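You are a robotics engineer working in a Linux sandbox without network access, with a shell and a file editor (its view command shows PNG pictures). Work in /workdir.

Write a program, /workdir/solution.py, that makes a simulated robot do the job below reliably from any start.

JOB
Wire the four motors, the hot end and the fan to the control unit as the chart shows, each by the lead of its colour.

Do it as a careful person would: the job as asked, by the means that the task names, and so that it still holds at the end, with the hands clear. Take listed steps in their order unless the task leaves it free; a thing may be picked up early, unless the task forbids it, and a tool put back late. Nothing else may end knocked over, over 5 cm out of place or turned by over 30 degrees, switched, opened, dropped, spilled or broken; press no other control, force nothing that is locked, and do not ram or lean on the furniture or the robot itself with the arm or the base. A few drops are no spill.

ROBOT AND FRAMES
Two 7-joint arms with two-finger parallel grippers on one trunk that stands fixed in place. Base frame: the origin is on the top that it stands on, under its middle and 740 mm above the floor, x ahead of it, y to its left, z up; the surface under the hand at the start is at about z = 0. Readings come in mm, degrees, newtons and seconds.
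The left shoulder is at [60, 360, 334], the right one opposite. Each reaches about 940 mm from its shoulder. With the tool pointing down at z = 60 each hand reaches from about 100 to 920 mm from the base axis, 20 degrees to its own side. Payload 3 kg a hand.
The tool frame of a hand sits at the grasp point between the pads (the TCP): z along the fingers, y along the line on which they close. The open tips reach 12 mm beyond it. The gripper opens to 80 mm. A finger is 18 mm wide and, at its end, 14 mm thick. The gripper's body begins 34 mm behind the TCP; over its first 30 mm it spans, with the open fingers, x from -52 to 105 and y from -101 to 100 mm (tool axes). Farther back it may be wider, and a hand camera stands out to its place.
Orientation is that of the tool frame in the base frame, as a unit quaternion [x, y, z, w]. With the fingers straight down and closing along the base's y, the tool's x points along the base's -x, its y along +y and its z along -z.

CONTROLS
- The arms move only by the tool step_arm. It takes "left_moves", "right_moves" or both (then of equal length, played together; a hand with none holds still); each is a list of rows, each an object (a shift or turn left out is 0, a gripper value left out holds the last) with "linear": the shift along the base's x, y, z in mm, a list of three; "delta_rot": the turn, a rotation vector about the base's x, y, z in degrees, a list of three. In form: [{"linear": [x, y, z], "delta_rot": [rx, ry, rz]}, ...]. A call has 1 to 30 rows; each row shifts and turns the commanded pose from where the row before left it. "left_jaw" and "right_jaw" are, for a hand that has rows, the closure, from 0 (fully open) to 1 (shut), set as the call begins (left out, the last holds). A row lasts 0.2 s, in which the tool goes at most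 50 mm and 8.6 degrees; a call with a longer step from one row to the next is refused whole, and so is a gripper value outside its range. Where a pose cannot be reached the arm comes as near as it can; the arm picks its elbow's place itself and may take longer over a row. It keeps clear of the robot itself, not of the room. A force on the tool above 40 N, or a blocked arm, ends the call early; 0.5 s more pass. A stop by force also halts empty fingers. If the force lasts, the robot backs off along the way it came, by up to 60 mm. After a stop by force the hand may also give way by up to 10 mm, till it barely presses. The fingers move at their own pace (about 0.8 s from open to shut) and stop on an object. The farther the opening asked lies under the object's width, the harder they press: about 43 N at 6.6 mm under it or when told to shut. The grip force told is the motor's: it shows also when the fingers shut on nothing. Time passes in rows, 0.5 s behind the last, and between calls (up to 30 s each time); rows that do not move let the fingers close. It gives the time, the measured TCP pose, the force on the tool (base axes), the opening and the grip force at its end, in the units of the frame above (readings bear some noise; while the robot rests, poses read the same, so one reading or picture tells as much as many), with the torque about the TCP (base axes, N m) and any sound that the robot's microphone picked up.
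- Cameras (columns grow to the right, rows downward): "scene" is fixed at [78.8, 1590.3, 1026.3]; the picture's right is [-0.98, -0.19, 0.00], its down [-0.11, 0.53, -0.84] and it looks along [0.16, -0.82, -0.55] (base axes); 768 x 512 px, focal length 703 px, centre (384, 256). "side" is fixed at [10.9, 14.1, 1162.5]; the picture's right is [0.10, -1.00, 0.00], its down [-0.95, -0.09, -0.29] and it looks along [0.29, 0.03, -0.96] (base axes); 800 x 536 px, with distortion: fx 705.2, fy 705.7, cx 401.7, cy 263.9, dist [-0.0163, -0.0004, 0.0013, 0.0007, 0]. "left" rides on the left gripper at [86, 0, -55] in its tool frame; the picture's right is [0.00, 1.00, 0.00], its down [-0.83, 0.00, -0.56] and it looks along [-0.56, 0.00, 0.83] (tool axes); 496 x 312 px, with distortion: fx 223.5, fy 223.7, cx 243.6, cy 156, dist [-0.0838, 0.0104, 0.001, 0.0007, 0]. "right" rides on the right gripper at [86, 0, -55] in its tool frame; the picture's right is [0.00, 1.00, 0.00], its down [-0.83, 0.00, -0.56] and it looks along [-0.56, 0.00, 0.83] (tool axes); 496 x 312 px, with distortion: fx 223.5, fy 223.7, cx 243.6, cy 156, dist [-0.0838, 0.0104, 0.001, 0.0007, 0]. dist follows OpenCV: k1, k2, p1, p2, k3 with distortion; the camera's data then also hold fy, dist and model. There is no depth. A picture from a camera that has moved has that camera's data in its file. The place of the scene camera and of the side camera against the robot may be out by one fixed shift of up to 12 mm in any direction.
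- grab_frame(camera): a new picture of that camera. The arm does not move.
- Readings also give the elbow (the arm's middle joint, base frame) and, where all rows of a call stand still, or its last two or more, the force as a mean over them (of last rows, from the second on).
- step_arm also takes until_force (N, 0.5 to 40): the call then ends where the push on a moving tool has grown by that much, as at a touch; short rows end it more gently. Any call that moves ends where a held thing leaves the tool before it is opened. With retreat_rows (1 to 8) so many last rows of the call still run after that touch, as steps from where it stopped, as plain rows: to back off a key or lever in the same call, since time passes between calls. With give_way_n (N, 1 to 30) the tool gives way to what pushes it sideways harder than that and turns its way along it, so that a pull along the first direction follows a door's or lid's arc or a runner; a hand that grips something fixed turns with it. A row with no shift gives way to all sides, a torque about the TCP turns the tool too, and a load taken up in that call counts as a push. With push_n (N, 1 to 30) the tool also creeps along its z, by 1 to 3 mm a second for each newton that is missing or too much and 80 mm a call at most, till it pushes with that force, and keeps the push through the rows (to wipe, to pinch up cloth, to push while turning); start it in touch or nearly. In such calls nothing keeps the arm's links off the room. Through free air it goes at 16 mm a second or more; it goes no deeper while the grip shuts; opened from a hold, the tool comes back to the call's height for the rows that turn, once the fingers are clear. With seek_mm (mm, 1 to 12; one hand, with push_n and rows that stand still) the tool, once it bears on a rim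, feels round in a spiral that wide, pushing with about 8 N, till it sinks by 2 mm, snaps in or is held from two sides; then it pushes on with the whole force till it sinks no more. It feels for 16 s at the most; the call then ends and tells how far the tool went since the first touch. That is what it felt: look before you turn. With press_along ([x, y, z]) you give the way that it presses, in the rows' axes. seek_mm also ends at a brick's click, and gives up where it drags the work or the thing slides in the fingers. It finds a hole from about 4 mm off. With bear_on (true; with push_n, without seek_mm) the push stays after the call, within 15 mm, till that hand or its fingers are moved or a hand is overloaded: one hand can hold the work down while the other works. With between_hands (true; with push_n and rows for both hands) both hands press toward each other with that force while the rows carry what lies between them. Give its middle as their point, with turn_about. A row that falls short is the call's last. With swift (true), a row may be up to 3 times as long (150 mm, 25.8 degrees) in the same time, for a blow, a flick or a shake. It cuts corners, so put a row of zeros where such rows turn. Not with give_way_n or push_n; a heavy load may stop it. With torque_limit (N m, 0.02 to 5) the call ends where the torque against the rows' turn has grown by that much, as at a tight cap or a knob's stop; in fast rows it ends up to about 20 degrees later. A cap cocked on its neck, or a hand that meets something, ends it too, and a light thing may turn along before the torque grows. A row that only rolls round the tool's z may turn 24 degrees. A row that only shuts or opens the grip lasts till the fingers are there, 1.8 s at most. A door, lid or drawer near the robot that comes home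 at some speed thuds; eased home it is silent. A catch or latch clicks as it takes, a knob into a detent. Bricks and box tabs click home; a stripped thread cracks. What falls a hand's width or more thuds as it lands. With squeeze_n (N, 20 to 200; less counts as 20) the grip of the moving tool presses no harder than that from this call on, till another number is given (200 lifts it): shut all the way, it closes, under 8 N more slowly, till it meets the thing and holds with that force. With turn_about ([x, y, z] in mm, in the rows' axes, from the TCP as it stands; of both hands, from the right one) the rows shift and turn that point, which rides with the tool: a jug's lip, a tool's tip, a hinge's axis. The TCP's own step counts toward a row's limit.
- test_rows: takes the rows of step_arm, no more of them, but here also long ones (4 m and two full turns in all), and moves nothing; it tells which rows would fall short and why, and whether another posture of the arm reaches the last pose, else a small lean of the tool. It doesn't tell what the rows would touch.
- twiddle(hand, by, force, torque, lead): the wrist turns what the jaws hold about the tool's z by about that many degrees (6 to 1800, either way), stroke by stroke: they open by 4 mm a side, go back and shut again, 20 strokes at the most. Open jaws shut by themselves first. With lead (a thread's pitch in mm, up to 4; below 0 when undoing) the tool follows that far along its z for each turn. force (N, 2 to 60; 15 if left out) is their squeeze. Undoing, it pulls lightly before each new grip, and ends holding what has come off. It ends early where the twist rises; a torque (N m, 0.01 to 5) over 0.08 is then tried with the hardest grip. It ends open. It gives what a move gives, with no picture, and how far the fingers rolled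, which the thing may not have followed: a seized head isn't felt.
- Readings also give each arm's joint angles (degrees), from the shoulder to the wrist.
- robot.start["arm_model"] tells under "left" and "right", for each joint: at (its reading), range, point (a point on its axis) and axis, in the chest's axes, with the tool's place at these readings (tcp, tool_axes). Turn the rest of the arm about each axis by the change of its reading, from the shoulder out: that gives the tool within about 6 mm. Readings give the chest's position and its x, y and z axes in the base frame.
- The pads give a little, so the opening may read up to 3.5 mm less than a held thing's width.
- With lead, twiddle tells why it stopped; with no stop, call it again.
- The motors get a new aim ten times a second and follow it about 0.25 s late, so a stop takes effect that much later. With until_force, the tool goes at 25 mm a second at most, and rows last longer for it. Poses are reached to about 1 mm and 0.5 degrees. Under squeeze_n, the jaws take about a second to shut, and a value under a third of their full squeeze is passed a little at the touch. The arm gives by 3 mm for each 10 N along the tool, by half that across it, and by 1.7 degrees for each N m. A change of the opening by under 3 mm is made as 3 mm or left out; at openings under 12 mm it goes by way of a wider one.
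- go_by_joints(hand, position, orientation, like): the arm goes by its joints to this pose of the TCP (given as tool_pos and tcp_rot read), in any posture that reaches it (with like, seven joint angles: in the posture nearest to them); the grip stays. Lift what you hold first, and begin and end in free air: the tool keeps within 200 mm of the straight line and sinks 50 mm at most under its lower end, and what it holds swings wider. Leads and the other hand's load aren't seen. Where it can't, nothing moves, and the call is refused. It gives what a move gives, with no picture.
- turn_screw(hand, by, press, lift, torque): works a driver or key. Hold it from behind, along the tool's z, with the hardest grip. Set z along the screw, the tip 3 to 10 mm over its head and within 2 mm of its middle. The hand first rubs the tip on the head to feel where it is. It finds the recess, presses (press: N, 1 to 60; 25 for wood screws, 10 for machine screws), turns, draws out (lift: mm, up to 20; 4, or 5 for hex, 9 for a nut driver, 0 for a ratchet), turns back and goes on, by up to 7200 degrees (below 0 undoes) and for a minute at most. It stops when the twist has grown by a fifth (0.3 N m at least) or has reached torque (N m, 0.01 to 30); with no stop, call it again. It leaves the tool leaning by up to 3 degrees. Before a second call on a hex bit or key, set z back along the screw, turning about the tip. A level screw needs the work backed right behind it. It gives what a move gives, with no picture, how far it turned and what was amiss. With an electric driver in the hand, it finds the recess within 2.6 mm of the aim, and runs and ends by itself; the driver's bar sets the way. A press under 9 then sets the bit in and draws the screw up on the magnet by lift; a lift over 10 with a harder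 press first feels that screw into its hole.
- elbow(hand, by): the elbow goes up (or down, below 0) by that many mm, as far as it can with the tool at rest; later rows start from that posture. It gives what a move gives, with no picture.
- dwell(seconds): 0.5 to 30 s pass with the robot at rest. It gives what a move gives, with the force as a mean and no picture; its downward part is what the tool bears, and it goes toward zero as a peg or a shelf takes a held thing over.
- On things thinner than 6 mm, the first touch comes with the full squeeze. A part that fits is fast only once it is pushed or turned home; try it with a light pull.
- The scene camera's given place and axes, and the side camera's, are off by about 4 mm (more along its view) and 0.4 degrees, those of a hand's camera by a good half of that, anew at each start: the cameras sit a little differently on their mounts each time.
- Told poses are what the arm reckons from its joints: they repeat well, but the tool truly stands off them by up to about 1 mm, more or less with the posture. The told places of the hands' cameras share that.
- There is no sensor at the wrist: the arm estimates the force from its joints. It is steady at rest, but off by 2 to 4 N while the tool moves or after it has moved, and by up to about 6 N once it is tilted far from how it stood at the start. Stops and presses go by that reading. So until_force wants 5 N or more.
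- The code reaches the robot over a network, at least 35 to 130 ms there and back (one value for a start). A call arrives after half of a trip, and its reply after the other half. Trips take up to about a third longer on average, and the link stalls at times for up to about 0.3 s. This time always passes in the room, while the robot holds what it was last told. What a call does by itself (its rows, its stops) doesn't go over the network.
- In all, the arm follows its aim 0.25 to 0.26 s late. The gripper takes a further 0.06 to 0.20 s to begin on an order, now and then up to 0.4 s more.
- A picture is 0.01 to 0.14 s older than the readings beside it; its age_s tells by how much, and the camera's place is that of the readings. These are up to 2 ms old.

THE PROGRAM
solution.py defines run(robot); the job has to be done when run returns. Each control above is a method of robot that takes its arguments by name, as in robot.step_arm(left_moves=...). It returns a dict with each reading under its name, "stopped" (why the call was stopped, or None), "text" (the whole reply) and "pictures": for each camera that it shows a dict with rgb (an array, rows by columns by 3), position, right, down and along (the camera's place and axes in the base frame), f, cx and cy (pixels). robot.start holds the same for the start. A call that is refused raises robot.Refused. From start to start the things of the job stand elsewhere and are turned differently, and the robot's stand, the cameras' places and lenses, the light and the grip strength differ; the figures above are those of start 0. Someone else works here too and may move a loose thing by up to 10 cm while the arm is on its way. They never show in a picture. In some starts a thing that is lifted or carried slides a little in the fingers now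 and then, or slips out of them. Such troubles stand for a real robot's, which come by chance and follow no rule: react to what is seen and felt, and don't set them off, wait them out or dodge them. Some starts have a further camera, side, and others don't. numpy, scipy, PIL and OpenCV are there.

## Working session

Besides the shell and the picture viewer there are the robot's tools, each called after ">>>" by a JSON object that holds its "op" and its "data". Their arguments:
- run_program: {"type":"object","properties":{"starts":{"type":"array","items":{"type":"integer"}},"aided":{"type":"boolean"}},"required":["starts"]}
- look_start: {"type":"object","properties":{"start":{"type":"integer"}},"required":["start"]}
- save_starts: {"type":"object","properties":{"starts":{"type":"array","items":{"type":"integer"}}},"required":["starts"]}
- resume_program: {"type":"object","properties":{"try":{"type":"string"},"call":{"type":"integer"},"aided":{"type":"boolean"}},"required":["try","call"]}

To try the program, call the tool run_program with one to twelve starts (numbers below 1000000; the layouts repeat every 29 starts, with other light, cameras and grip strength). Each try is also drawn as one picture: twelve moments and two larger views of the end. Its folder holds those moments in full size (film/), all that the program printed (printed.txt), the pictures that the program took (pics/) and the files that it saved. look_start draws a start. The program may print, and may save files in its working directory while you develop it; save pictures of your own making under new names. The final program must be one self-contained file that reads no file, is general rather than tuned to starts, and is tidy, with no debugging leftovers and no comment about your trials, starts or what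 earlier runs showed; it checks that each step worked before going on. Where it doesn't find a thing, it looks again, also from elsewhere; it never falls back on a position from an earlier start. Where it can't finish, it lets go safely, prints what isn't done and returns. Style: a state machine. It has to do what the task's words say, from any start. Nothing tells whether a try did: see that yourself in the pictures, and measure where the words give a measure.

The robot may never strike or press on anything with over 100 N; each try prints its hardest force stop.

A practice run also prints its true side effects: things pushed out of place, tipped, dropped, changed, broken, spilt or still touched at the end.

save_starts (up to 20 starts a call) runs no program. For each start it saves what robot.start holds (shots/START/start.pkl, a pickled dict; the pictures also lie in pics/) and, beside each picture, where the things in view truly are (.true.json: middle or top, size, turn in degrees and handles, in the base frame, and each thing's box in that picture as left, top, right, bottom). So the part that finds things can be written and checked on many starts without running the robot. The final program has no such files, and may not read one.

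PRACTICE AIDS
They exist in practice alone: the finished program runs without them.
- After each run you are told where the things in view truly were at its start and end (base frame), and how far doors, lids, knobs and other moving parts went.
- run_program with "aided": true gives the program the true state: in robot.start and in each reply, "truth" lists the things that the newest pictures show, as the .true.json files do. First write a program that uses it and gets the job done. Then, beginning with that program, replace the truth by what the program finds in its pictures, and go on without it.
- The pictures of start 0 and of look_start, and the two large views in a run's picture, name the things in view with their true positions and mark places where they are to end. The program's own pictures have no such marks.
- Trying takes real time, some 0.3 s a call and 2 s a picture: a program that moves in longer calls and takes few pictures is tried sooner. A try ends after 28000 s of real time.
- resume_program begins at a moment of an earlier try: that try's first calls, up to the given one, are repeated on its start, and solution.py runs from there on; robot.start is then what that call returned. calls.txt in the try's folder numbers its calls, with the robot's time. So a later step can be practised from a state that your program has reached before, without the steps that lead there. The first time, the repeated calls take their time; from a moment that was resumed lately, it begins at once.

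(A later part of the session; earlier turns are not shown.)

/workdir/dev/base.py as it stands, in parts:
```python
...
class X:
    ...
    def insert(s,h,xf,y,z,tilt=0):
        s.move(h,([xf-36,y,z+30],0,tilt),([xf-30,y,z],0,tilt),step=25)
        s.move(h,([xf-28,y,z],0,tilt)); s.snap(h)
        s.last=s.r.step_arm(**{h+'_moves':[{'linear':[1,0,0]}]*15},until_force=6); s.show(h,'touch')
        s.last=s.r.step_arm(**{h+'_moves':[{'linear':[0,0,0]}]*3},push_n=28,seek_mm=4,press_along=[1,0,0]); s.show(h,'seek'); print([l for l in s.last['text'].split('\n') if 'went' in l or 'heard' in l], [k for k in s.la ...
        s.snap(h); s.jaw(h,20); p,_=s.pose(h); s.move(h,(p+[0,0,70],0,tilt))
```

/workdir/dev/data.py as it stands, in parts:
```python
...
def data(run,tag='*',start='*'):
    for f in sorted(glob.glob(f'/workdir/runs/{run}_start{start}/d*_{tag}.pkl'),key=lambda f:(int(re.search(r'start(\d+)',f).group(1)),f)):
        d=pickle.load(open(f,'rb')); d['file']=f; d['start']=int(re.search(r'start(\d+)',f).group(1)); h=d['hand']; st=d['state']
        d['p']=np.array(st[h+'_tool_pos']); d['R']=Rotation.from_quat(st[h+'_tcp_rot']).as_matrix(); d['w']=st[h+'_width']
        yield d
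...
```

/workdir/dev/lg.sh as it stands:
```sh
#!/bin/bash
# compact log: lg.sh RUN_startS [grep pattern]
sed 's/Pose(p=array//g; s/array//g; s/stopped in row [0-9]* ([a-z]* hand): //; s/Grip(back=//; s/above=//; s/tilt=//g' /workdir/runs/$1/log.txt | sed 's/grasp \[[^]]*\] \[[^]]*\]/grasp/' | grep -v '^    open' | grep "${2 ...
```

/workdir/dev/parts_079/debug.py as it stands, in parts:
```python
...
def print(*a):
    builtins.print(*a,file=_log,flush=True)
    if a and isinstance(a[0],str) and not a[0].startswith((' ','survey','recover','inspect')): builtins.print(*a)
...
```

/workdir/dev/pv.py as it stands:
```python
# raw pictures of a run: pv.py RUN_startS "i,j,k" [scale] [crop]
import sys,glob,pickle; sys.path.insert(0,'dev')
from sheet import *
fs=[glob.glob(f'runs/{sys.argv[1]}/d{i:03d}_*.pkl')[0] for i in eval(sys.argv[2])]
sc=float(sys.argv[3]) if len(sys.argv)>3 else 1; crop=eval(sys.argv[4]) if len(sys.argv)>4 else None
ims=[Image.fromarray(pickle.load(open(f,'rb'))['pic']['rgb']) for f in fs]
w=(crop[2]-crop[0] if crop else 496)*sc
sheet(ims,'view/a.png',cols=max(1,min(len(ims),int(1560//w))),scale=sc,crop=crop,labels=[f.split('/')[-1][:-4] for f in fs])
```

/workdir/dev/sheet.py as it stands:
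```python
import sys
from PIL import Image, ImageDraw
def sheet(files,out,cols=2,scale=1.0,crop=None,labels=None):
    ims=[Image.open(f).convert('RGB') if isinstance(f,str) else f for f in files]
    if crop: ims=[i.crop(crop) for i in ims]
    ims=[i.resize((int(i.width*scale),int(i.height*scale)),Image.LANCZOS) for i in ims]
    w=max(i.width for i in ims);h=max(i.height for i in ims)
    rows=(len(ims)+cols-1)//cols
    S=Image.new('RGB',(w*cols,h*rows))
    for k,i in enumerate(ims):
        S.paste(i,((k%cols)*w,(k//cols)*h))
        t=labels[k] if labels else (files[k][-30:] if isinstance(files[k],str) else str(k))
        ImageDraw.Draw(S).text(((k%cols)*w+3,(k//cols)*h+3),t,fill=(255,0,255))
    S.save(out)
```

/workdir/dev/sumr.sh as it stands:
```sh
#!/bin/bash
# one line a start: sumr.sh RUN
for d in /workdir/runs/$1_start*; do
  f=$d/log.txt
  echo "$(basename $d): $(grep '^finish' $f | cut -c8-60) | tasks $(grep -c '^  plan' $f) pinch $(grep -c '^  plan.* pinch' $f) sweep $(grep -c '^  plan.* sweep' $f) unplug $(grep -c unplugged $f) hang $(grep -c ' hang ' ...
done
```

>>> {"op": "run_program", "data": {"starts": [871,873,881,887,888,889,890,891,894,896,897,898], "aided": true}}

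```text
start 871: the program ran to its end; ended at 787 s after 433 calls; force stops 0; side effects: none; picture: runs/081_start871/film.png
truly, at the start (base frame, mm): red lead middle [173.0, 25.0, 3.0]; red plug middle [231.0, -149.0, 6.0], turned -161.0 degrees; red plug middle [115.0, 198.0, 6.0], turned 19.0 degrees; green lead middle [427.0, 88.0, 3.0]; green plug middle [447.0, -94.0, 6.0], turned -174.0 degrees; green plug middle [408.0, 270.0, 6.0], turned 6.0 degrees; blue lead middle [418.0, -30.0, 3.0]; blue plug middle [438.0, -212.0, 6.0], turned -174.0 degrees; blue plug middle [398.0, 152.0, 6.0], turned 6.0 degrees; yellow lead middle [339.0, -309.0, 3.0]; yellow plug middle [401.0, -481.0, 6.0], turned -160.0 degrees; yellow plug middle [276.0, -137.0, 6.0], turned 20.0 degrees; orange lead middle [391.0, -433.0, 4.0]; orange plug middle [407.0, -614.0, 6.0], turned -179.0 degrees; orange plug middle [401.0, -248.0, 6.0], turned 1.0 degrees; purple lead middle [315.0, -380.0, 4.0]
truly, at the end (base frame, mm): red lead middle [359.0, -50.0, 19.0]; red plug middle [454.0, -10.0, 36.0], turned -90.0 degrees; red plug middle [454.0, -80.0, 36.0], turned -90.0 degrees; green lead middle [386.0, 21.0, 24.0]; green plug middle [454.0, -112.0, 36.0], turned -90.0 degrees; green plug middle [454.0, 150.0, 37.0], turned -89.0 degrees; blue lead middle [372.0, -37.0, 18.0]; blue plug middle [454.0, 69.0, 36.0], turned -88.0 degrees; blue plug middle [453.0, -143.0, 36.0], turned -93.0 degrees; yellow lead middle [377.0, -283.0, 18.0]; yellow plug middle [453.0, -389.0, 36.0], turned -91.0 degrees; yellow plug middle [454.0, -176.0, 36.0], turned -91.0 degrees; orange lead middle [381.0, -340.0, 29.0]; orange plug middle [454.0, -470.0, 36.0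], turned -90.0 degrees; orange plug middle [454.0, -208.0, 37.0], turned -90.0 degrees; purple lead middle [366.0, -249.0, 26.0]
finish t 782.8 real 1306 d 104 seated 12
All six leads are wired.

start 873: the program ran to its end; ended at 807 s after 432 calls; force stops 0; side effects: none; picture: runs/081_start873/film.png
truly, at the start (base frame, mm): red lead middle [292.0, 228.0, 5.0]; red plug middle [334.0, 51.0, 6.0], turned -165.0 degrees; red plug middle [240.0, 401.0, 6.0], turned 22.0 degrees; green lead middle [284.0, 177.0, 3.0]; green plug middle [276.0, -4.0, 6.0], turned -180.0 degrees; green plug middle [292.0, 359.0, 6.0], turned 5.0 degrees; blue lead middle [367.0, 225.0, 3.0]; blue plug middle [373.0, 42.0, 6.0], turned -178.0 degrees; blue plug middle [362.0, 408.0, 6.0], turned 2.0 degrees; yellow lead middle [195.0, -157.0, 3.0]; yellow plug middle [231.0, -337.0, 6.0], turned -169.0 degrees; yellow plug middle [159.0, 22.0, 6.0], turned 11.0 degrees; orange lead middle [317.0, -328.0, 3.0]; orange plug middle [315.0, -511.0, 6.0], turned 180.0 degrees; orange plug middle [318.0, -145.0, 6.0], turned 0.0 degrees; purple lead middle [419.0, -182.0, 3.0]
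truly, at the end (base frame, mm): red lead middle [357.0, 56.0, 21.0]; red plug middle [454.0, 90.0, 36.0], turned -90.0 degrees; red plug middle [454.0, 20.0, 37.0], turned -90.0 degrees; green lead middle [391.0, 122.0, 20.0]; green plug middle [454.0, 250.0, 36.0], turned -89.0 degrees; green plug middle [454.0, -12.0, 36.0], turned -89.0 degrees; blue lead middle [375.0, 64.0, 16.0]; blue plug middle [454.0, -44.0, 37.0], turned -89.0 degrees; blue plug middle [454.0, 170.0, 36.0], turned -90.0 degrees; yellow lead middle [377.0, -181.0, 18.0]; yellow plug middle [454.0, -290.0, 36.0], turned 90.0 degrees; yellow plug middle [454.0, -75.0, 36.0], turned 88.0 degrees; orange lead middle [385.0, -238.0, 27.0]; orange plug middle [454.0, -108.0, 37.0], turned -90.0 degrees; orange plug middle [454.0, -370.0, 36.0], turned -91.0 degrees; purple lead middle [363.0, -159.0, 20.0]
finish t 802.8 real 1341 d 106 seated 12
All six leads are wired.

start 881: the program ran to its end; ended at 743 s after 434 calls; force stops 0; side effects: none; picture: runs/081_start881/film.png
truly, at the start (base frame, mm): red lead middle [179.0, 149.0, 3.0]; red plug middle [115.0, -22.0, 6.0], turned 160.0 degrees; red plug middle [243.0, 320.0, 6.0], turned -20.0 degrees; green lead middle [300.0, 183.0, 3.0]; green plug middle [284.0, 1.0, 6.0], turned 175.0 degrees; green plug middle [317.0, 366.0, 6.0], turned -5.0 degrees; blue lead middle [406.0, 181.0, 3.0]; blue plug middle [427.0, -1.0, 6.0], turned -173.0 degrees; blue plug middle [385.0, 363.0, 6.0], turned 7.0 degrees; yellow lead middle [364.0, -152.0, 4.0]; yellow plug middle [381.0, -333.0, 6.0], turned -178.0 degrees; yellow plug middle [351.0, 30.0, 6.0], turned 0.0 degrees; orange lead middle [406.0, -311.0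, 3.0]; orange plug middle [397.0, -494.0, 6.0], turned 177.0 degrees; orange plug middle [415.0, -128.0, 6.0], turned -3.0 degrees; purple lead middle [360.0, -159.0, 3.0]
truly, at the end (base frame, mm): red lead middle [361.0, 109.0, 17.0]; red plug middle [454.0, 70.0, 36.0], turned 90.0 degrees; red plug middle [454.0, 140.0, 36.0], turned 90.0 degrees; green lead middle [387.0, 172.0, 19.0]; green plug middle [454.0, 39.0, 36.0], turned -93.0 degrees; green plug middle [454.0, 300.0, 36.0], turned -90.0 degrees; blue lead middle [373.0, 113.0, 20.0]; blue plug middle [454.0, 6.0, 36.0], turned -90.0 degrees; blue plug middle [454.0, 220.0, 36.0], turned -90.0 degrees; yellow lead middle [374.0, -133.0, 18.0]; yellow plug middle [454.0, -25.0, 36.0], turned -92.0 degrees; yellow plug middle [454.0, -240.0, 36.0], turned -90.0 degrees; orange lead middle [385.0, -188.0, 25.0]; orange plug middle [454.0, -320.0, 36.0], turned -90.0 degrees; orange plug middle [454.0, -58.0, 36.0], turned -90.0 degrees; purple lead middle [360.0, -134.0, 17.0]
finish t 738.2 real 1263 d 103 seated 12
All six leads are wired.

start 887: the program ran to its end; ended at 628 s after 389 calls; force stops 0; side effects: none; picture: runs/081_start887/film.png
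truly, at the start (base frame, mm): red lead middle [180.0, 71.0, 3.0]; red plug middle [194.0, -112.0, 6.0], turned -176.0 degrees; red plug middle [165.0, 253.0, 6.0], turned 4.0 degrees; green lead middle [392.0, 34.0, 4.0]; green plug middle [431.0, -143.0, 6.0], turned -174.0 degrees; green plug middle [305.0, 189.0, 6.0], turned 44.0 degrees; blue lead middle [381.0, 156.0, 3.0]; blue plug middle [359.0, -25.0, 6.0], turned 176.0 degrees; blue plug middle [392.0, 338.0, 6.0], turned 1.0 degrees; yellow lead middle [179.0, -209.0, 3.0]; yellow plug middle [225.0, -386.0, 6.0], turned -165.0 degrees; yellow plug middle [132.0, -32.0, 6.0], turned 15.0 degrees; orange lead middle [251.0, -230.0, 3.0]; orange plug middle [289.0, -409.0, 6.0], turned -168.0 degrees; orange plug middle [214.0, -51.0, 6.0], turned 12.0 degrees; purple lead middle [338.0, -259.0, 3.0]
truly, at the end (base frame, mm): red lead middle [359.0, 50.0, 19.0]; red plug middle [454.0, 90.0, 37.0], turned -90.0 degrees; red plug middle [454.0, 20.0, 36.0], turned -89.0 degrees; green lead middle [388.0, 120.0, 20.0]; green plug middle [454.0, 250.0, 36.0], turned -89.0 degrees; green plug middle [454.0, -12.0, 36.0], turned -89.0 degrees; blue lead middle [373.0, 65.0, 18.0]; blue plug middle [454.0, 170.0, 36.0], turned -90.0 degrees; blue plug middle [454.0, -43.0, 37.0], turned -92.0 degrees; yellow lead middle [372.0, -184.0, 21.0]; yellow plug middle [454.0, -290.0, 36.0], turned -90.0 degrees; yellow plug middle [454.0, -76.0, 36.0], turned -90.0 degrees; orange lead middle [387.0, -239.0, 18.0]; orange plug middle [454.0, -370.0, 36.0], turned -90.0 degrees; orange plug middle [454.0, -109.0, 36.0], turned -88.0 degrees; purple lead middle [360.0, -183.0, 16.0]
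Setback: the hand does not fit at the purple lead
finish t 624.2 real 1038 d 95 seated 12
All six leads are wired.

start 888: the program ran to its end; ended at 662 s after 409 calls; force stops 0; side effects: none; picture: runs/081_start888/film.png
truly, at the start (base frame, mm): red lead middle [204.0, 192.0, 3.0]; red plug middle [195.0, 9.0, 6.0], turned 177.0 degrees; red plug middle [213.0, 375.0, 6.0], turned -3.0 degrees; green lead middle [358.0, 258.0, 3.0]; green plug middle [318.0, 80.0, 6.0], turned 167.0 degrees; green plug middle [398.0, 437.0, 6.0], turned -13.0 degrees; blue lead middle [433.0, 306.0, 3.0]; blue plug middle [420.0, 124.0, 6.0], turned 176.0 degrees; blue plug middle [445.0, 489.0, 6.0], turned -4.0 degrees; yellow lead middle [298.0, -247.0, 3.0]; yellow plug middle [313.0, -430.0, 6.0], turned -175.0 degrees; yellow plug middle [283.0, -65.0, 6.0], turned 5.0 degrees; orange lead middle [429.0, -274.0, 3.0]; orange plug middle [434.0, -457.0, 6.0], turned -178.0 degrees; orange plug middle [423.0, -91.0, 6.0], turned 2.0 degrees; purple lead middle [325.0, -136.0, 3.0]
truly, at the end (base frame, mm): red lead middle [358.0, 150.0, 19.0]; red plug middle [454.0, 120.0, 36.0], turned -90.0 degrees; red plug middle [454.0, 190.0, 36.0], turned -91.0 degrees; green lead middle [387.0, 223.0, 23.0]; green plug middle [454.0, 350.0, 37.0], turned -90.0 degrees; green plug middle [454.0, 89.0, 36.0], turned -92.0 degrees; blue lead middle [374.0, 163.0, 17.0]; blue plug middle [454.0, 56.0, 36.0], turned -89.0 degrees; blue plug middle [454.0, 270.0, 36.0], turned -90.0 degrees; yellow lead middle [373.0, -85.0, 19.0]; yellow plug middle [454.0, 24.0, 36.0], turned -89.0 degrees; yellow plug middle [453.0, -190.0, 37.0], turned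 -92.0 degrees; orange lead middle [390.0, -137.0, 16.0]; orange plug middle [454.0, -270.0, 36.0], turned -90.0 degrees; orange plug middle [454.0, -8.0, 36.0], turned -90.0 degrees; purple lead middle [361.0, -89.0, 19.0]
finish t 657.4 real 1063 d 98 seated 12
All six leads are wired.

start 889: the program ran to its end; ended at 555 s after 334 calls; force stops 0; side effects: none; picture: runs/081_start889/film.png
truly, at the start (base frame, mm): red lead middle [153.0, 60.0, 3.0]; red plug middle [140.0, -123.0, 6.0], turned 176.0 degrees; red plug middle [165.0, 242.0, 6.0], turned -4.0 degrees; green lead middle [266.0, 178.0, 3.0]; green plug middle [279.0, -5.0, 6.0], turned -176.0 degrees; green plug middle [253.0, 360.0, 6.0], turned 4.0 degrees; blue lead middle [356.0, 220.0, 3.0]; blue plug middle [332.0, 39.0, 6.0], turned 172.0 degrees; blue plug middle [381.0, 402.0, 6.0], turned -8.0 degrees; yellow lead middle [322.0, -354.0, 3.0]; yellow plug middle [362.0, -533.0, 6.0], turned -167.0 degrees; yellow plug middle [283.0, -175.0, 6.0], turned 13.0 degrees; orange lead middle [214.0, -198.0, 3.0]; orange plug middle [196.0, -381.0, 6.0], turned 175.0 degrees; orange plug middle [231.0, -16.0, 6.0], turned -5.0 degrees; purple lead middle [373.0, -201.0, 3.0]
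truly, at the end (base frame, mm): red lead middle [359.0, 52.0, 19.0]; red plug middle [454.0, 90.0, 36.0], turned -91.0 degrees; red plug middle [454.0, 20.0, 37.0], turned -90.0 degrees; green lead middle [386.0, 120.0, 22.0]; green plug middle [454.0, 250.0, 36.0], turned -89.0 degrees; green plug middle [454.0, -12.0, 36.0], turned -89.0 degrees; blue lead middle [375.0, 60.0, 18.0]; blue plug middle [454.0, -44.0, 36.0], turned -89.0 degrees; blue plug middle [454.0, 170.0, 36.0], turned -89.0 degrees; yellow lead middle [373.0, -183.0, 23.0]; yellow plug middle [454.0, -290.0, 36.0], turned -90.0 degrees; yellow plug middle [453.0, -75.0, 37.0], turned -94.0 degrees; orange lead middle [385.0, -237.0, 27.0]; orange plug middle [454.0, -370.0, 36.0], turned -91.0 degrees; orange plug middle [454.0, -108.0, 36.0], turned -90.0 degrees; purple lead middle [360.0, -188.0, 17.0]
finish t 550.5 real 869 d 82 seated 12
All six leads are wired.

start 890: the program ran to its end; ended at 668 s after 382 calls; force stops 0; side effects: none; picture: runs/081_start890/film.png
truly, at the start (base frame, mm): red lead middle [302.0, 361.0, 3.0]; red plug middle [234.0, 191.0, 6.0], turned 158.0 degrees; red plug middle [369.0, 531.0, 6.0], turned -22.0 degrees; green lead middle [371.0, 225.0, 3.0]; green plug middle [396.0, 46.0, 6.0], turned -177.0 degrees; green plug middle [302.0, 391.0, 6.0], turned 31.0 degrees; blue lead middle [351.0, 237.0, 4.0]; blue plug middle [316.0, 59.0, 6.0], turned 171.0 degrees; blue plug middle [365.0, 418.0, 6.0], turned 5.0 degrees; yellow lead middle [223.0, -228.0, 3.0]; yellow plug middle [239.0, -410.0, 6.0], turned -175.0 degrees; yellow plug middle [208.0, -46.0, 6.0], turned 5.0 degrees; orange lead middle [289.0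, -220.0, 3.0]; orange plug middle [279.0, -403.0, 6.0], turned 177.0 degrees; orange plug middle [299.0, -37.0, 6.0], turned -3.0 degrees; purple lead middle [440.0, -210.0, 3.0]
truly, at the end (base frame, mm): red lead middle [358.0, 152.0, 19.0]; red plug middle [453.0, 120.0, 37.0], turned -90.0 degrees; red plug middle [454.0, 190.0, 36.0], turned -90.0 degrees; green lead middle [387.0, 221.0, 23.0]; green plug middle [454.0, 88.0, 36.0], turned -90.0 degrees; green plug middle [454.0, 350.0, 36.0], turned -90.0 degrees; blue lead middle [374.0, 165.0, 17.0]; blue plug middle [454.0, 57.0, 36.0], turned -92.0 degrees; blue plug middle [454.0, 270.0, 36.0], turned -90.0 degrees; yellow lead middle [373.0, -85.0, 21.0]; yellow plug middle [454.0, 24.0, 37.0], turned -90.0 degrees; yellow plug middle [454.0, -190.0, 35.0], turned -90.0 degrees; orange lead middle [386.0, -138.0, 25.0]; orange plug middle [453.0, -8.0, 37.0], turned -90.0 degrees; orange plug middle [454.0, -270.0, 36.0], turned -90.0 degrees; purple lead middle [363.0, -60.0, 15.0]
finish t 663.1 real 1110 d 95 seated 12
All six leads are wired.

start 891: the program ran to its end; ended at 700 s after 424 calls; force stops 0; side effects: none; picture: runs/081_start891/film.png
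truly, at the start (base frame, mm): red lead middle [227.0, 281.0, 3.0]; red plug middle [222.0, 98.0, 6.0], turned 178.0 degrees; red plug middle [232.0, 464.0, 6.0], turned -2.0 degrees; green lead middle [431.0, 224.0, 3.0]; green plug middle [450.0, 42.0, 6.0], turned -174.0 degrees; green plug middle [413.0, 406.0, 6.0], turned 6.0 degrees; blue lead middle [324.0, 262.0, 3.0]; blue plug middle [323.0, 79.0, 6.0], turned 180.0 degrees; blue plug middle [325.0, 445.0, 6.0], turned 0.0 degrees; yellow lead middle [231.0, -97.0, 3.0]; yellow plug middle [181.0, -273.0, 6.0], turned 164.0 degrees; yellow plug middle [282.0, 79.0, 6.0], turned -16.0 degrees; orange lead middle [388.0, -301.0, 4.0]; orange plug middle [349.0, -479.0, 6.0], turned 174.0 degrees; orange plug middle [435.0, -125.0, 6.0], turned -11.0 degrees; purple lead middle [380.0, -247.0, 3.0]
truly, at the end (base frame, mm): red lead middle [359.0, 151.0, 20.0]; red plug middle [454.0, 190.0, 37.0], turned -91.0 degrees; red plug middle [453.0, 120.0, 37.0], turned -89.0 degrees; green lead middle [388.0, 220.0, 22.0]; green plug middle [454.0, 88.0, 37.0], turned -88.0 degrees; green plug middle [454.0, 350.0, 36.0], turned -89.0 degrees; blue lead middle [373.0, 164.0, 19.0]; blue plug middle [453.0, 270.0, 37.0], turned -89.0 degrees; blue plug middle [454.0, 56.0, 37.0], turned -90.0 degrees; yellow lead middle [372.0, -85.0, 22.0]; yellow plug middle [454.0, 24.0, 37.0], turned -90.0 degrees; yellow plug middle [453.0, -190.0, 37.0], turned -91.0 degrees; orange lead middle [390.0, -139.0, 23.0]; orange plug middle [454.0, -270.0, 36.0], turned 88.0 degrees; orange plug middle [454.0, -9.0, 36.0], turned 93.0 degrees; purple lead middle [361.0, -86.0, 15.0]
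Setback: the hand does not fit at the orange lead
Setback: the hand does not fit at the orange lead
finish t 695.4 real 1165 d 107 seated 12
All six leads are wired.

start 894: the program ran to its end; ended at 652 s after 379 calls; force stops 0; side effects: none; picture: runs/081_start894/film.png
truly, at the start (base frame, mm): red lead middle [388.0, 68.0, 3.0]; red plug middle [389.0, -116.0, 6.0], turned -180.0 degrees; red plug middle [386.0, 250.0, 6.0], turned 0.0 degrees; green lead middle [267.0, 52.0, 3.0]; green plug middle [218.0, -124.0, 6.0], turned 164.0 degrees; green plug middle [317.0, 229.0, 6.0], turned -16.0 degrees; blue lead middle [395.0, 242.0, 3.0]; blue plug middle [429.0, 62.0, 6.0], turned -169.0 degrees; blue plug middle [360.0, 422.0, 6.0], turned 11.0 degrees; yellow lead middle [231.0, -192.0, 4.0]; yellow plug middle [239.0, -376.0, 6.0], turned -176.0 degrees; yellow plug middle [211.0, -11.0, 6.0], turned 4.0 degrees; orange lead middle [368.0, -310.0, 3.0]; orange plug middle [438.0, -479.0, 6.0], turned -160.0 degrees; orange plug middle [314.0, -135.0, 6.0], turned 20.0 degrees; purple lead middle [413.0, -209.0, 3.0]
truly, at the end (base frame, mm): red lead middle [359.0, 51.0, 18.0]; red plug middle [454.0, 90.0, 36.0], turned -90.0 degrees; red plug middle [453.0, 20.0, 37.0], turned -91.0 degrees; green lead middle [385.0, 121.0, 29.0]; green plug middle [454.0, 250.0, 37.0], turned -89.0 degrees; green plug middle [454.0, -12.0, 37.0], turned -90.0 degrees; blue lead middle [373.0, 66.0, 18.0]; blue plug middle [453.0, -43.0, 36.0], turned -94.0 degrees; blue plug middle [454.0, 170.0, 37.0], turned -90.0 degrees; yellow lead middle [372.0, -186.0, 24.0]; yellow plug middle [453.0, -76.0, 37.0], turned -90.0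 degrees; yellow plug middle [454.0, -290.0, 36.0], turned -90.0 degrees; orange lead middle [386.0, -243.0, 24.0]; orange plug middle [454.0, -370.0, 37.0], turned -90.0 degrees; orange plug middle [454.0, -109.0, 36.0], turned 93.0 degrees; purple lead middle [359.0, -181.0, 17.0]
Setback: the sockets are not where the control unit seemed to be
finish t 647.4 real 1039 d 94 seated 12
All six leads are wired.

start 896: the program ran to its end; ended at 938 s after 556 calls; force stops 1, the hardest at 49 N; side effects: none; picture: runs/081_start896/film.png
truly, at the start (base frame, mm): red lead middle [184.0, 140.0, 3.0]; red plug middle [130.0, -35.0, 6.0], turned 163.0 degrees; red plug middle [238.0, 315.0, 6.0], turned -17.0 degrees; green lead middle [383.0, 309.0, 3.0]; green plug middle [420.0, 132.0, 6.0], turned -162.0 degrees; green plug middle [350.0, 488.0, 6.0], turned 12.0 degrees; blue lead middle [436.0, 241.0, 3.0]; blue plug middle [434.0, 58.0, 6.0], turned 178.0 degrees; blue plug middle [431.0, 425.0, 6.0], turned 0.0 degrees; yellow lead middle [388.0, -354.0, 3.0]; yellow plug middle [374.0, -536.0, 6.0], turned 176.0 degrees; yellow plug middle [402.0, -171.0, 6.0], turned -4.0 degrees; orange lead middle [261.0, -228.0, 3.0]; orange plug middle [303.0, -406.0, 6.0], turned -167.0 degrees; orange plug middle [218.0, -50.0, 6.0], turned 13.0 degrees; purple lead middle [343.0, -290.0, 3.0]
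truly, at the end (base frame, mm): red lead middle [361.0, 110.0, 19.0]; red plug middle [454.0, 70.0, 36.0], turned 90.0 degrees; red plug middle [454.0, 140.0, 36.0], turned 89.0 degrees; green lead middle [387.0, 172.0, 21.0]; green plug middle [454.0, 38.0, 36.0], turned -92.0 degrees; green plug middle [454.0, 300.0, 37.0], turned -89.0 degrees; blue lead middle [374.0, 113.0, 17.0]; blue plug middle [453.0, 6.0, 37.0], turned -90.0 degrees; blue plug middle [454.0, 220.0, 36.0], turned -89.0 degrees; yellow lead middle [372.0, -131.0, 25.0]; yellow plug middle [453.0, -239.0, 37.0], turned 87.0 degrees; yellow plug middle [452.0, -27.0, 34.0], turned 94.0 degrees; orange lead middle [384.0, -187.0, 32.0]; orange plug middle [454.0, -320.0, 36.0], turned -91.0 degrees; orange plug middle [454.0, -58.0, 36.0], turned -90.0 degrees; purple lead middle [362.0, -109.0, 18.0]
Setback: the purple lead is caught, or has slipped
finish t 933.2 real 1506 d 137 seated 12
All six leads are wired.

start 897: the program ran to its end; ended at 841 s after 478 calls; force stops 0; side effects: none; picture: runs/081_start897/film.png
truly, at the start (base frame, mm): red lead middle [231.0, 355.0, 3.0]; red plug middle [216.0, 172.0, 6.0], turned 175.0 degrees; red plug middle [247.0, 537.0, 6.0], turned -5.0 degrees; green lead middle [377.0, 391.0, 3.0]; green plug middle [381.0, 208.0, 6.0], turned -179.0 degrees; green plug middle [372.0, 574.0, 6.0], turned 1.0 degrees; blue lead middle [439.0, 311.0, 3.0]; blue plug middle [399.0, 133.0, 6.0], turned 167.0 degrees; blue plug middle [479.0, 490.0, 6.0], turned -13.0 degrees; yellow lead middle [184.0, -63.0, 3.0]; yellow plug middle [198.0, -246.0, 6.0], turned -175.0 degrees; yellow plug middle [169.0, 119.0, 6.0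], turned 5.0 degrees; orange lead middle [258.0, -140.0, 3.0]; orange plug middle [296.0, -319.0, 6.0], turned -168.0 degrees; orange plug middle [221.0, 39.0, 6.0], turned 12.0 degrees; purple lead middle [404.0, -190.0, 3.0]
truly, at the end (base frame, mm): red lead middle [358.0, 196.0, 24.0]; red plug middle [454.0, 240.0, 36.0], turned -90.0 degrees; red plug middle [454.0, 170.0, 37.0], turned -90.0 degrees; green lead middle [385.0, 270.0, 26.0]; green plug middle [454.0, 138.0, 36.0], turned -89.0 degrees; green plug middle [454.0, 400.0, 36.0], turned -88.0 degrees; blue lead middle [370.0, 211.0, 21.0]; blue plug middle [454.0, 106.0, 37.0], turned -90.0 degrees; blue plug middle [453.0, 319.0, 36.0], turned 92.0 degrees; yellow lead middle [373.0, -36.0, 21.0]; yellow plug middle [454.0, 74.0, 36.0], turned -89.0 degrees; yellow plug middle [454.0, -140.0, 36.0], turned -90.0 degrees; orange lead middle [385.0, -88.0, 22.0]; orange plug middle [454.0, 41.0, 36.0], turned -88.0 degrees; orange plug middle [454.0, -220.0, 36.0], turned -91.0 degrees; purple lead middle [360.0, -32.0, 14.0]
Setback: the orange plug did not go into the device
finish t 836.9 real 1458 d 114 seated 12
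All six leads are wired.

start 898: the program ran to its end; ended at 1363 s after 951 calls; force stops 1, the hardest at 40 N; side effects: none; picture: runs/081_start898/film.png
truly, at the start (base frame, mm): red lead middle [189.0, -43.0, 3.0]; red plug middle [148.0, -222.0, 6.0], turned 167.0 degrees; red plug middle [230.0, 135.0, 6.0], turned -13.0 degrees; green lead middle [378.0, 166.0, 3.0]; green plug middle [427.0, -8.0, 6.0], turned -163.0 degrees; green plug middle [316.0, 336.0, 6.0], turned 25.0 degrees; blue lead middle [361.0, 145.0, 4.0]; blue plug middle [356.0, -35.0, 6.0], turned -171.0 degrees; blue plug middle [381.0, 326.0, 6.0], turned -3.0 degrees; yellow lead middle [322.0, -459.0, 3.0]; yellow plug middle [366.0, -636.0, 6.0], turned -167.0 degrees; yellow plug middle [267.0, -285.0, 6.0], turned 21.0 degrees; orange lead middle [303.0, -380.0, 5.0]; orange plug middle [304.0, -565.0, 6.0], turned -177.0 degrees; orange plug middle [284.0, -199.0, 6.0], turned 3.0 degrees; purple lead middle [279.0, -353.0, 3.0]
truly, at the end (base frame, mm): red lead middle [360.0, -51.0, 18.0]; red plug middle [454.0, -9.0, 36.0], turned -92.0 degrees; red plug middle [454.0, -80.0, 36.0], turned -90.0 degrees; green lead middle [338.0, 135.0, 3.0]; green plug middle [258.0, -22.0, 6.0], turned 168.0 degrees; green plug middle [457.0, 272.0, 6.0], turned -40.0 degrees; blue lead middle [335.0, 140.0, 4.0]; blue plug middle [243.0, -11.0, 6.0], turned 164.0 degrees; blue plug middle [471.0, 259.0, 6.0], turned -53.0 degrees; yellow lead middle [374.0, -283.0, 16.0]; yellow plug middle [454.0, -390.0, 36.0], turned -90.0 degrees; yellow plug middle [454.0, -175.0, 36.0], turned -92.0 degrees; orange lead middle [386.0, -339.0, 21.0]; orange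 plug middle [453.0, -469.0, 36.0], turned -94.0 degrees; orange plug middle [454.0, -208.0, 37.0], turned -91.0 degrees; purple lead middle [360.0, -285.0, 18.0]
back: the fingers came down on something at the green plug
Setback: the fingers came down on something at the blue plug
Setback: the fingers came down on something at the blue plug
Setback: the fingers came down on something at the green plug
Setback: the fingers came down on something at the green plug
Setback: the fingers came down on something at the blue plug
Setback: the fingers came down on something at the green plug
Setback: the fingers came down on something at the blue plug
Setback: the fingers came down on something at the green plug
Setback: the fingers came down on something at the blue plug
Setback: the fingers came down on something at the blue plug
Setback: the fingers came down on something at the green plug
Setback: the fingers came down on something at the blue plug
Setback: the fingers came down on something at the green plug
Setback: the fingers came down on something at the blue plug
Setback: the fingers came down on something at the green plug
Setback: the fingers came down on something at the blue plug
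Setback: the fingers came down on something at the green plug
Setback: the fingers came down on something at the blue plug
Setback: the fingers came down on something at the blue plug
Setback: the fingers came down on something at the blue plug
Setback: the fingers came down on something at the green plug
Setback: the fingers came down on something at the blue plug
Setback: the fingers came down on something at the green plug
Setback: the fingers came down on something at the green plug
Setback: the fingers came down on something at the green plug
Setback: the fingers came down on something at the green plug
Setback: the fingers came down on something at the blue plug
Setback: the fingers came down on something at the green plug
Setback: the fingers came down on something at the green plug
Setback: the fingers came down on something at the green plug
Setback: the fingers came down on something at the green plug
Setback: the fingers came down on something at the blue plug
Setback: the fingers came down on something at the blue plug
Setback: the fingers came down on something at the blue plug
Setback: the fingers came down on something at the green plug
Setback: the fingers came down on something at the blue plug
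Setback: the fingers came down on something at the blue plug
finish t 1356.2 real 1719 d 236 seated 8
Not done: green lead at the motor Y, green lead at the control unit, blue lead at the motor Z, blue lead at the control unit
```

```bash
cd /workdir; dev/sumr.sh 081; dev/lg.sh 081_start898 "plan\|options\|Setback\|plug \[\|^survey\|swe\|SOUND\|pinched" 200 | sed -n '1,200p' | grep -v '^survey' | awk 'NR<=52' | cut -c1-190
```

```text
081_start871: t 782.8 real 1306 d 104 seated 12 | tasks 9 pinch 2 sweep 2 unplug 0 hang 8 turn 2 seek 4 press 0 fb 0 setbacks 0 | All six leads are wired.
081_start873: t 802.8 real 1341 d 106 seated 12 | tasks 7 pinch 3 sweep 1 unplug 0 hang 9 turn 4 seek 4 press 0 fb 0 setbacks 0 | All six leads are wired.
081_start881: t 738.2 real 1263 d 103 seated 12 | tasks 8 pinch 3 sweep 0 unplug 0 hang 8 turn 4 seek 2 press 0 fb 0 setbacks 0 | All six leads are wired.
081_start887: t 624.2 real 1038 d 95 seated 12 | tasks 7 pinch 1 sweep 0 unplug 0 hang 7 turn 0 seek 3 press 1 fb 0 setbacks 1 | All six leads are wired.
081_start888: t 657.4 real 1063 d 98 seated 12 | tasks 6 pinch 1 sweep 0 unplug 0 hang 7 turn 0 seek 3 press 3 fb 0 setbacks 0 | All six leads are wired.
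081_start889: t 550.5 real 869 d 82 seated 12 | tasks 6 pinch 0 sweep 0 unplug 0 hang 6 turn 0 seek 1 press 0 fb 0 setbacks 0 | All six leads are wired.
081_start890: t 663.1 real 1110 d 95 seated 12 | tasks 7 pinch 1 sweep 1 unplug 0 hang 7 turn 2 seek 3 press 0 fb 0 setbacks 0 | All six leads are wired.
081_start891: t 695.4 real 1165 d 107 seated 12 | tasks 8 pinch 2 sweep 0 unplug 0 hang 8 turn 3 seek 6 press 0 fb 0 setbacks 2 | All six leads are wired.
081_start894: t 647.4 real 1039 d 94 seated 12 | tasks 7 pinch 0 sweep 1 unplug 0 hang 6 turn 1 seek 2 press 0 fb 0 setbacks 1 | All six leads are wired.
081_start896: t 933.2 real 1506 d 137 seated 12 | tasks 9 pinch 3 sweep 1 unplug 0 hang 9 turn 8 seek 0 press 2 fb 0 setbacks 1 | All six leads are wired.
081_start897: t 836.9 real 1458 d 114 seated 12 | tasks 8 pinch 2 sweep 2 unplug 0 hang 9 turn 5 seek 10 press 0 fb 0 setbacks 1 | All six leads are wired.
081_start898: t 1356.2 real 1719 d 236 seated 8 | tasks 52 pinch 2 sweep 8 unplug 0 hang 6 turn 0 seek 3 press 0 fb 0 setbacks 40 | Not done: green lead at the motor Y, green lead at
  options [(-284, 'green', 'l', 'sweep_'), (2, 'green', 'r', 'pinch'), (106, 'yellow', 'r', 'pick'), (168, 'orange', 'r', 'pinch'), (176, 'green', 'r', 'pinch_'), (423, 'purple', 'r', 'pinch
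  plan left green sweep_ -284 None None 14.0 0
  sweep [315.3 268.4  17.1] 0 -22 [439.3 268.5  14. ]
    swept [440.2 268.   14.1] 0.1 -0.0 F [-0.8, 0.7, 1.0] w 0.0  
  options [(-102, 'green', 'l', 'sweep_'), (106, 'yellow', 'r', 'pick'), (168, 'orange', 'r', 'pinch'), (435, 'blue', 'l', 'pick_'), (552, 'purple', 'r', 'pinch'), (712, 'blue', 'l', 'pick')
  plan left green sweep_ -102 None None 14.0 -30
  sweep [430.3 272.5  14. ] -30 0 [472.3 272.6  14. ]
    swept [472.3 272.4  14. ] -30.0 -0.1 F [-0.7, -0.2, 0.3] w 0.0  
  options [(106, 'yellow', 'r', 'pick'), (155, 'green', 'l', 'sweep_'), (168, 'orange', 'r', 'pinch'), (422, 'purple', 'r', 'pinch'), (433, 'blue', 'l', 'pick_'), (713, 'blue', 'l', 'pick'),
  plan right yellow pick 106 (([ 363., -637.]), -80) 2, 10.3, 0, opening=26, slant=0) 700 -90
  plug [ 365.8 -634.3    5.1] [-76.  -0.   0.] 0.71
  options [(154, 'green', 'l', 'sweep_'), (165, 'orange', 'r', 'pinch'), (367, 'purple', 'r', 'pinch'), (433, 'blue', 'l', 'pick_'), (713, 'blue', 'l', 'pick'), (1015, 'red', 'r', 'pick')]
  plan left green sweep_ 154 None None 14.0 0
  sweep [448.5  80.6  16.9] 0 21 [301.5  80.4  14. ]
    swept [301.4  79.5  14.2] 0.0 0.0 F [-0.2, 0.8, 1.3] w 0.0  
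  options [(85, 'red', 'r', 'pick'), (165, 'orange', 'r', 'pinch'), (367, 'purple', 'r', 'pinch'), (367, 'blue', 'l', 'sweep_'), (524, 'green', 'l', 'pick'), (584, 'blue', 'l', 'pick'), (102
  plan right red pick 85 (([231., 135.]), 80) 2, 10.3, 0, opening=26, slant=0) 700 -90
  plug [229.7 133.8   4.9] [77.  0.  0.] 0.66
  options [(165, 'orange', 'r', 'pinch'), (367, 'purple', 'r', 'pinch'), (367, 'blue', 'l', 'sweep_'), (464, 'blue', 'l', 'pick'), (524, 'green', 'l', 'pick'), (1026, 'green', 'l', 'sweep_')
  plan right orange pinch 165 (([ 304., -565.]), -90) 0, 10.5, 0, opening=26, slant=0) 700 -90
    pinched [1.  2.5 0. ] [ 304.7 -563.1   15.2] -90.0 -0.4 F [2.5, -1.7, 0.4] w 15.1  
  options [(177, 'purple', 'r', 'pinch'), (367, 'blue', 'l', 'sweep_'), (524, 'green', 'l', 'pick'), (584, 'blue', 'l', 'pick'), (1025, 'green', 'l', 'sweep_')]
  plan right purple pinch 177 (([ 334., -181.]), 70) 0, 10.5, 0, opening=26, slant=0) 700 -90
    pinched [ 1.2 -0.9  0. ] [ 334.8 -181.4   15.7] 69.9 0.1 F [1.7, 1.2, 2.5] w 15.1  
  options [(367, 'blue', 'l', 'sweep_'), (464, 'blue', 'l', 'pick'), (525, 'green', 'l', 'pick'), (1026, 'green', 'l', 'sweep_')]
  plan left blue sweep_ 367 None None 14.0 0
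  sweep [266.5  58.4  14. ] 0 0 [308.5  58.4  14. ]
    swept [308.3  58.   14.6] -0.0 0.3 F [-1.3, 1.4, 0.9] w 0.0  
  options [(459, 'blue', 'l', 'pick'), (518, 'green', 'l', 'pick'), (563, 'blue', 'l', 'sweep_'), (1022, 'green', 'l', 'sweep_')]
  plan left blue pick 459 (([286., -21.]), -110) 2, 11.5, 0, opening=26, slant=0) 700 90
  plug [288.4 -18.7   5. ] [-106.    0.   -1.] 0.69
Setback: the fingers came down on something at the blue plug
  options [(563, 'blue', 'l', 'sweep_'), (569, 'blue', 'l', 'pick'), (638, 'green', 'l', 'pick'), (1021, 'green', 'l', 'sweep_')]
  plan left blue sweep_ 563 None None 14.0 0
  sweep [292.5  70.4  14. ] 0 0 [334.5  70.4  14. ]
    swept [334.1  70.4  14.3] 0.1 0.3 F [0.0, 1.2, -0.8] w 0.0  
  options [(452, 'blue', 'l', 'pick'), (513, 'green', 'l', 'pick'), (754, 'blue', 'l', 'sweep_'), (1017, 'green', 'l', 'sweep_')]
  plan left blue pick 452 (([489., 291.]), 30) 2, 11.5, 0, opening=26, slant=0) 700 90
  plug [489.4 291.4   5.3] [36. -2. -0.] 0.6
Setback: the fingers came down on something at the blue plug
  options [(513, 'green', 'l', 'pick'), (562, 'blue', 'l', 'pick'), (755, 'blue', 'l', 'sweep_'), (1017, 'green', 'l', 'sweep_')]
  plan left green pick 513 (([306., -22.]), -130) 2, 11.5, 0, opening=26, slant=0) 700 90
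  plug [312.1 -22.5   4.3] [-115.    0.    1.] 0.64
Setback: the fingers came down on something at the green plug
  options [(562, 'blue', 'l', 'pick'), (635, 'green', 'l', 'pick'), (755, 'blue', 'l', 'sweep_'), (1016, 'green', 'l', 'sweep_')]
  plan left blue pick 562 (([489., 293.]), 30) 2, 11.5, 0, opening=26, slant=0) 700 90
  plug [489.6 291.9   5.4] [37. -2. -0.] 0.59
Setback: the fingers came down on something at the blue plug
  options [(562, 'blue', 'l', 'pick'), (623, 'green', 'l', 'pick'), (755, 'blue', 'l', 'sweep_'), (1017, 'green', 'l', 'sweep_')]
  plan left blue pick 562 (([294., -10.]), -130) 2, 11.5, 0, opening=26, slant=0) 700 90
  plug [298.7 -10.6   5.1] [-119.   -0.    0.] 0.72
Setback: the fingers came down on something at the blue plug
```

```bash
cd /workdir; dev/lg.sh 081_start896 "plan\|Setback\|swe\|SOUND\|pinched\|press\|drag\|yellow\|grasp\|fail" 170 | grep -v options | tail -32; head -12 runs/081_start894/log.txt | cut -c1-260
```

```text
  plan right yellow pinch 383 (([ 376., -503.]), -97) 0, 10.5, 0, opening=16, slant=0) 665 -90
    pinched [ 1.7 -0.2  0. ] [ 376.8 -504.5   13.4] -97.7 0.2 F [2.8, 1.3, 0.0] w 3.1  
  plan left purple sweep_ -272 None None 14.0 0
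  sweep [ 384.6 -265.9   14. ] 0 0 [ 290.6 -265.9   14. ]
    swept [ 290.6 -265.8   14. ] -0.5 0.1 F [1.9, -0.2, -0.5] w 0.0  
  plan right purple pick 80 (([ 355., -133.]), 50) 9, 11.5, 9, opening=26, slant=0) 700 -90
    grasp [ 348.  -139.2   17.7] 44.9 8.0 F [1.1, 1.2, -0.3] w 15.1  
Setback: the purple lead is caught, or has slipped
  plan right purple pinch 244 (([ 326., -161.]), 46) 0, 10.5, 0, opening=16, slant=0) 650 -90
    pinched [ 0.1 -0.1  0. ] [ 326.5 -161.3   13.5] 45.5 -0.1 F [0.8, -0.7, 2.0] w 2.9  
  plan left orange pick 67 (([218., -47.]), 110) 2, 10.3, 0, opening=26, slant=0) 700 90
    grasp [220.  -52.8  16. ] -256.5 0.1 F [0.2, 0.2, -1.0] w 15.3  
  plan left blue pick_ 434 (([429., 425.]), 90) 2, 10.3, 0, opening=26, slant=0) 700 90
    grasp [433.  421.7  16. ] 90.0 -0.5 F [-0.1, 0.8, -0.4] w 15.3  
  plan left green pick 33 (([349., 490.]), 100) 2, 10.3, 0, opening=26, slant=0) 700 90
    grasp [351.9 485.1  15.1] 102.5 0.4 F [0.1, -0.1, 0.3] w 15.3  
  plan right blue pick 67 (([257., 133.]), 90) 2, 10.3, 0, opening=26, slant=0) 700 -90
    grasp [256.9 129.4  14.9] 87.7 -0.2 F [1.1, -1.0, 0.6] w 15.3  
  plan right red pinch 250 (([158.,  87.]), -92) 0, 10.5, 0, opening=16, slant=0) 575 -90
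    pinched [ 1.4 -0.   0. ] [159.5  86.2  13.7] 268.4 -0.3 F [0.5, 0.1, 0.0] w 3.2  
  seated yellow device [-3.5  2.  -0.5] 0.55
    press yellow device True [ 0.2 -0.1  0.2] [ 432.8 -240.    45.2] 0.9 -0.5 F [-20.8, 2.3, 6.4] w 12.8  
  seated yellow unit [-4.  -1.5 -1.5] 0.52
    press yellow unit True [-0.5 -1.5  1.3] [431.3 -26.8  46.3] -0.6 -0.2 F [-5.6, -1.4, 3.3] w 12.6 the force on the to 
  unit [(0.84, array([462., -49.,   0.])), (0.83, array([466., -61.,   0.]))]
  unit [(0.84, array([462., -49.,   0.])), (0.83, array([466., -61.,   0.])), (0.86, array([462., -53.,   0.])), (0.83, array([466., -60.,   0.]))]
  rig left 0.5 [463.6 -59.3   0. ] 0.02 [ 1.7 -3.6 -4.8]
  rig right 0.11 [465.9 -43.1   0. ] 0.69 [ 2.  -1.7 -0.2]
Setback: the sockets are not where the control unit seemed to be
recover t 31.3 real 40 d 8 seated 0
  unit [(0.85, array([463., -56.,   0.])), (0.83, array([466., -62.,   0.]))]
  unit [(0.85, array([463., -56.,   0.])), (0.83, array([466., -62.,   0.])), (0.85, array([462., -57.,   0.])), (0.83, array([464., -61.,   0.]))]
  rig left 0.5 [464.2 -59.5   0. ] 0.06 [ 1.4 -3.7 -5. ]
  rig right 0.67 [464.4 -60.2   0. ] 0.07 [ 2.4 -1.6 -0.5]
survey t 66.1 real 77 d 16 seated 0
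  options [(-354, 'purple', 'r', 'sweep_'), (-347, 'red', 'l', 'sweep_'), (450, 'blue', 'l', 'pick_'), (586, 'orange', 'r', 'pick'), (964, 'blue', 'l', 'pick'), (1101, 'yellow', 'l', 'pick'), (1328, 'green', 'r', 'pick')]
```

```bash
cd /workdir; ls runs/081_start898 | grep -n pkl | sed -n 72,92p | tr '\n' ' '; sed -n 1,400p runs/081_start898/calls.txt | sed -n 330,372p | tr '\n' ';'; cat > /tmp/q.py <<'E'
import sys; sys.path.insert(0,'dev')
from data import *
for d in data('081','*',898):
    n=int(d['file'].split('/d')[-1][:3])
    if 76<=n<=100 and d['hand']=='left':
        st=d['state']; print(n,d['tag'],d['p'],'F',st['left_ft_force'],'T',st['left_wrist_torque'],st['left_joint angles'],st['left_width'])
E
python /tmp/q.py
```

```text
73:d071_low.pkl 74:d072_survey.pkl 75:d073_survey.pkl 76:d074_survey.pkl 77:d075_survey.pkl 78:d076_high.pkl 79:d077_low.pkl 80:d078_survey.pkl 81:d079_survey.pkl 82:d080_high.pkl 83:d081_low.pkl 84:d082_survey.pkl 85:d083_survey.pkl 86:d084_high.pkl 87:d085_low.pkl 88:d086_survey.pkl 89:d087_survey.pkl 90:d088_high.pkl 91:d089_low.pkl 92:d090_survey.pkl 93:d091_survey.pkl 330 593.2 s go_by_joints;331 593.3 s grab_frame;332 593.4 s grab_frame;333 596.7 s go_by_joints;334 598.3 s step_arm;335 600.6 s go_by_joints;336 600.7 s grab_frame;337 602.1 s step_arm;338 602.1 s grab_frame;339 603.1 s step_arm;340 605.1 s step_arm;341 605.9 s step_arm;342 607.5 s step_arm;343 608.3 s step_arm;344 609.7 s go_by_joints;345 611.9 s go_by_joints;346 612.0 s grab_frame;347 612.1 s grab_frame;348 615.4 s go_by_joints;349 616.2 s step_arm;350 619.2 s go_by_joints;351 619.3 s grab_frame;352 621.0 s step_arm;353 621.1 s grab_frame;354 622.1 s step_arm;355 623.8 s step_arm;356 624.6 s step_arm;357 626.0 s step_arm;358 626.7 s step_arm;359 629.4 s go_by_joints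;360 630.9 s go_by_joints;361 630.9 s grab_frame;362 631.0 s grab_frame;363 634.4 s go_by_joints;364 635.2 s step_arm;365 637.6 s go_by_joints;366 637.6 s grab_frame;367 639.2 s step_arm;368 639.2 s grab_frame;369 640.2 s step_arm;370 642.2 s step_arm;371 643.0 s step_arm;372 644.4 s step_arm;76 high [487.2 290.4 126.5] F [-0.3, 0.6, 1.3] T [-0.14, 0.05, 0.02] [12.7, 4.0, -3.4, 150.2, 1.1, 26.1, 38.3] 26.1
77 low [487.6 290.2  56.3] F [-0.6, 2.1, 3.0] T [-0.13, -0.08, -0.06] [8.5, 16.5, 0.9, 147.8, 5.4, 17.6, 39.7] 26.1
78 survey [427.7 130.7 329.8] F [-1.6, 1.0, 0.9] T [-0.01, -0.11, -0.1] [18.5, -0.3, 6.7, 117.7, 13.8, 93.8, 22.2] 26.1
80 high [306.9 -20.  126.8] F [-0.6, 0.5, 1.1] T [-0.03, -0.04, 0.03] [54.0, 6.4, 2.9, 146.7, -0.4, 26.8, -73.0] 26.1
81 low [313.6 -21.   55.3] F [0.3, 0.3, 0.5] T [-0.11, 0.03, 0.03] [53.9, 18.8, 2.2, 144.6, 0.4, 16.4, -58.3] 26.1
82 survey [427.3 130.7 330.1] F [-0.2, -0.2, -0.5] T [0.02, 0.06, -0.18] [35.3, -0.4, -10.1, 117.8, 13.9, 93.8, 22.3] 26.1
84 high [487.6 291.8 127.2] F [-0.5, -0.7, 0.7] T [-0.01, -0.05, -0.05] [11.4, 3.9, -2.3, 150.2, 0.8, 25.9, 38.1] 26.1
85 low [487.4 291.3  55.1] F [0.4, 1.6, 0.2] T [-0.1, 0.14, -0.05] [10.6, 16.7, -1.0, 147.9, 6.7, 17.1, 40.6] 26.1
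86 survey [427.6 130.2 329.9] F [-0.8, 0.2, -0.8] T [-0.06, 0.15, -0.13] [18.3, -0.2, 7.0, 117.6, 13.8, 94.0, 22.4] 26.1
88 high [295.   -9.  127.3] F [-0.6, 0.6, 0.9] T [0.0, 0.08, -0.01] [54.2, 4.4, 3.2, 149.5, -0.7, 26.2, -71.9] 26.1
89 low [299.7  -8.6  54.6] F [-0.4, 0.9, 1.8] T [-0.04, 0.07, 0.06] [54.2, 17.3, 2.3, 147.6, -2.7, 15.2, -60.6] 26.1
90 survey [427.3 130.6 330. ] F [-1.3, -0.2, 0.3] T [-0.08, 0.0, -0.17] [35.8, -0.4, -10.5, 117.9, 13.8, 93.7, 22.4] 26.1
92 high [306.1 -20.3 127.4] F [-0.9, 1.1, 0.9] T [-0.18, 0.09, 0.05] [53.8, 6.4, 3.2, 146.5, -0.3, 27.1, -72.9] 26.1
93 low [314.2 -20.5  55. ] F [-1.9, 1.7, 0.9] T [-0.15, -0.06, 0.11] [54.2, 18.9, 1.6, 144.5, -2.3, 16.4, -56.1] 26.1
94 survey [427.7 130.7 329.8] F [-1.4, 0.1, -0.3] T [-0.04, -0.11, -0.14] [36.1, -0.4, -10.9, 117.8, 13.8, 93.7, 22.3] 26.1
96 high [471.7 301.1 127. ] F [-0.4, -0.5, 1.0] T [0.05, -0.05, 0.04] [26.6, 1.6, -18.3, 153.7, 1.2, 24.6, 67.2] 26.1
97 low [472.  300.1  55.3] F [-1.5, -0.3, 2.2] T [-0.1, -0.09, -0.01] [23.3, 15.5, -12.1, 151.5, 14.5, 14.1, 51.1] 26.1
98 survey [427.9 130.6 329.5] F [-0.1, 2.7, 0.1] T [-0.31, 0.11, 0.14] [36.5, -0.3, -11.3, 117.8, 13.7, 93.6, 22.4] 26.1
100 high [294.7  -8.  127.2] F [0.3, 1.6, 1.0] T [0.09, 0.25, 0.09] [48.9, 4.3, 8.3, 149.8, -1.4, 25.9, -71.9] 26.1
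```

```bash
cd /workdir; python dev/pv.py 081_start898 "74,77,81,89,97,101" 1.04
```

```text
(no output)
```

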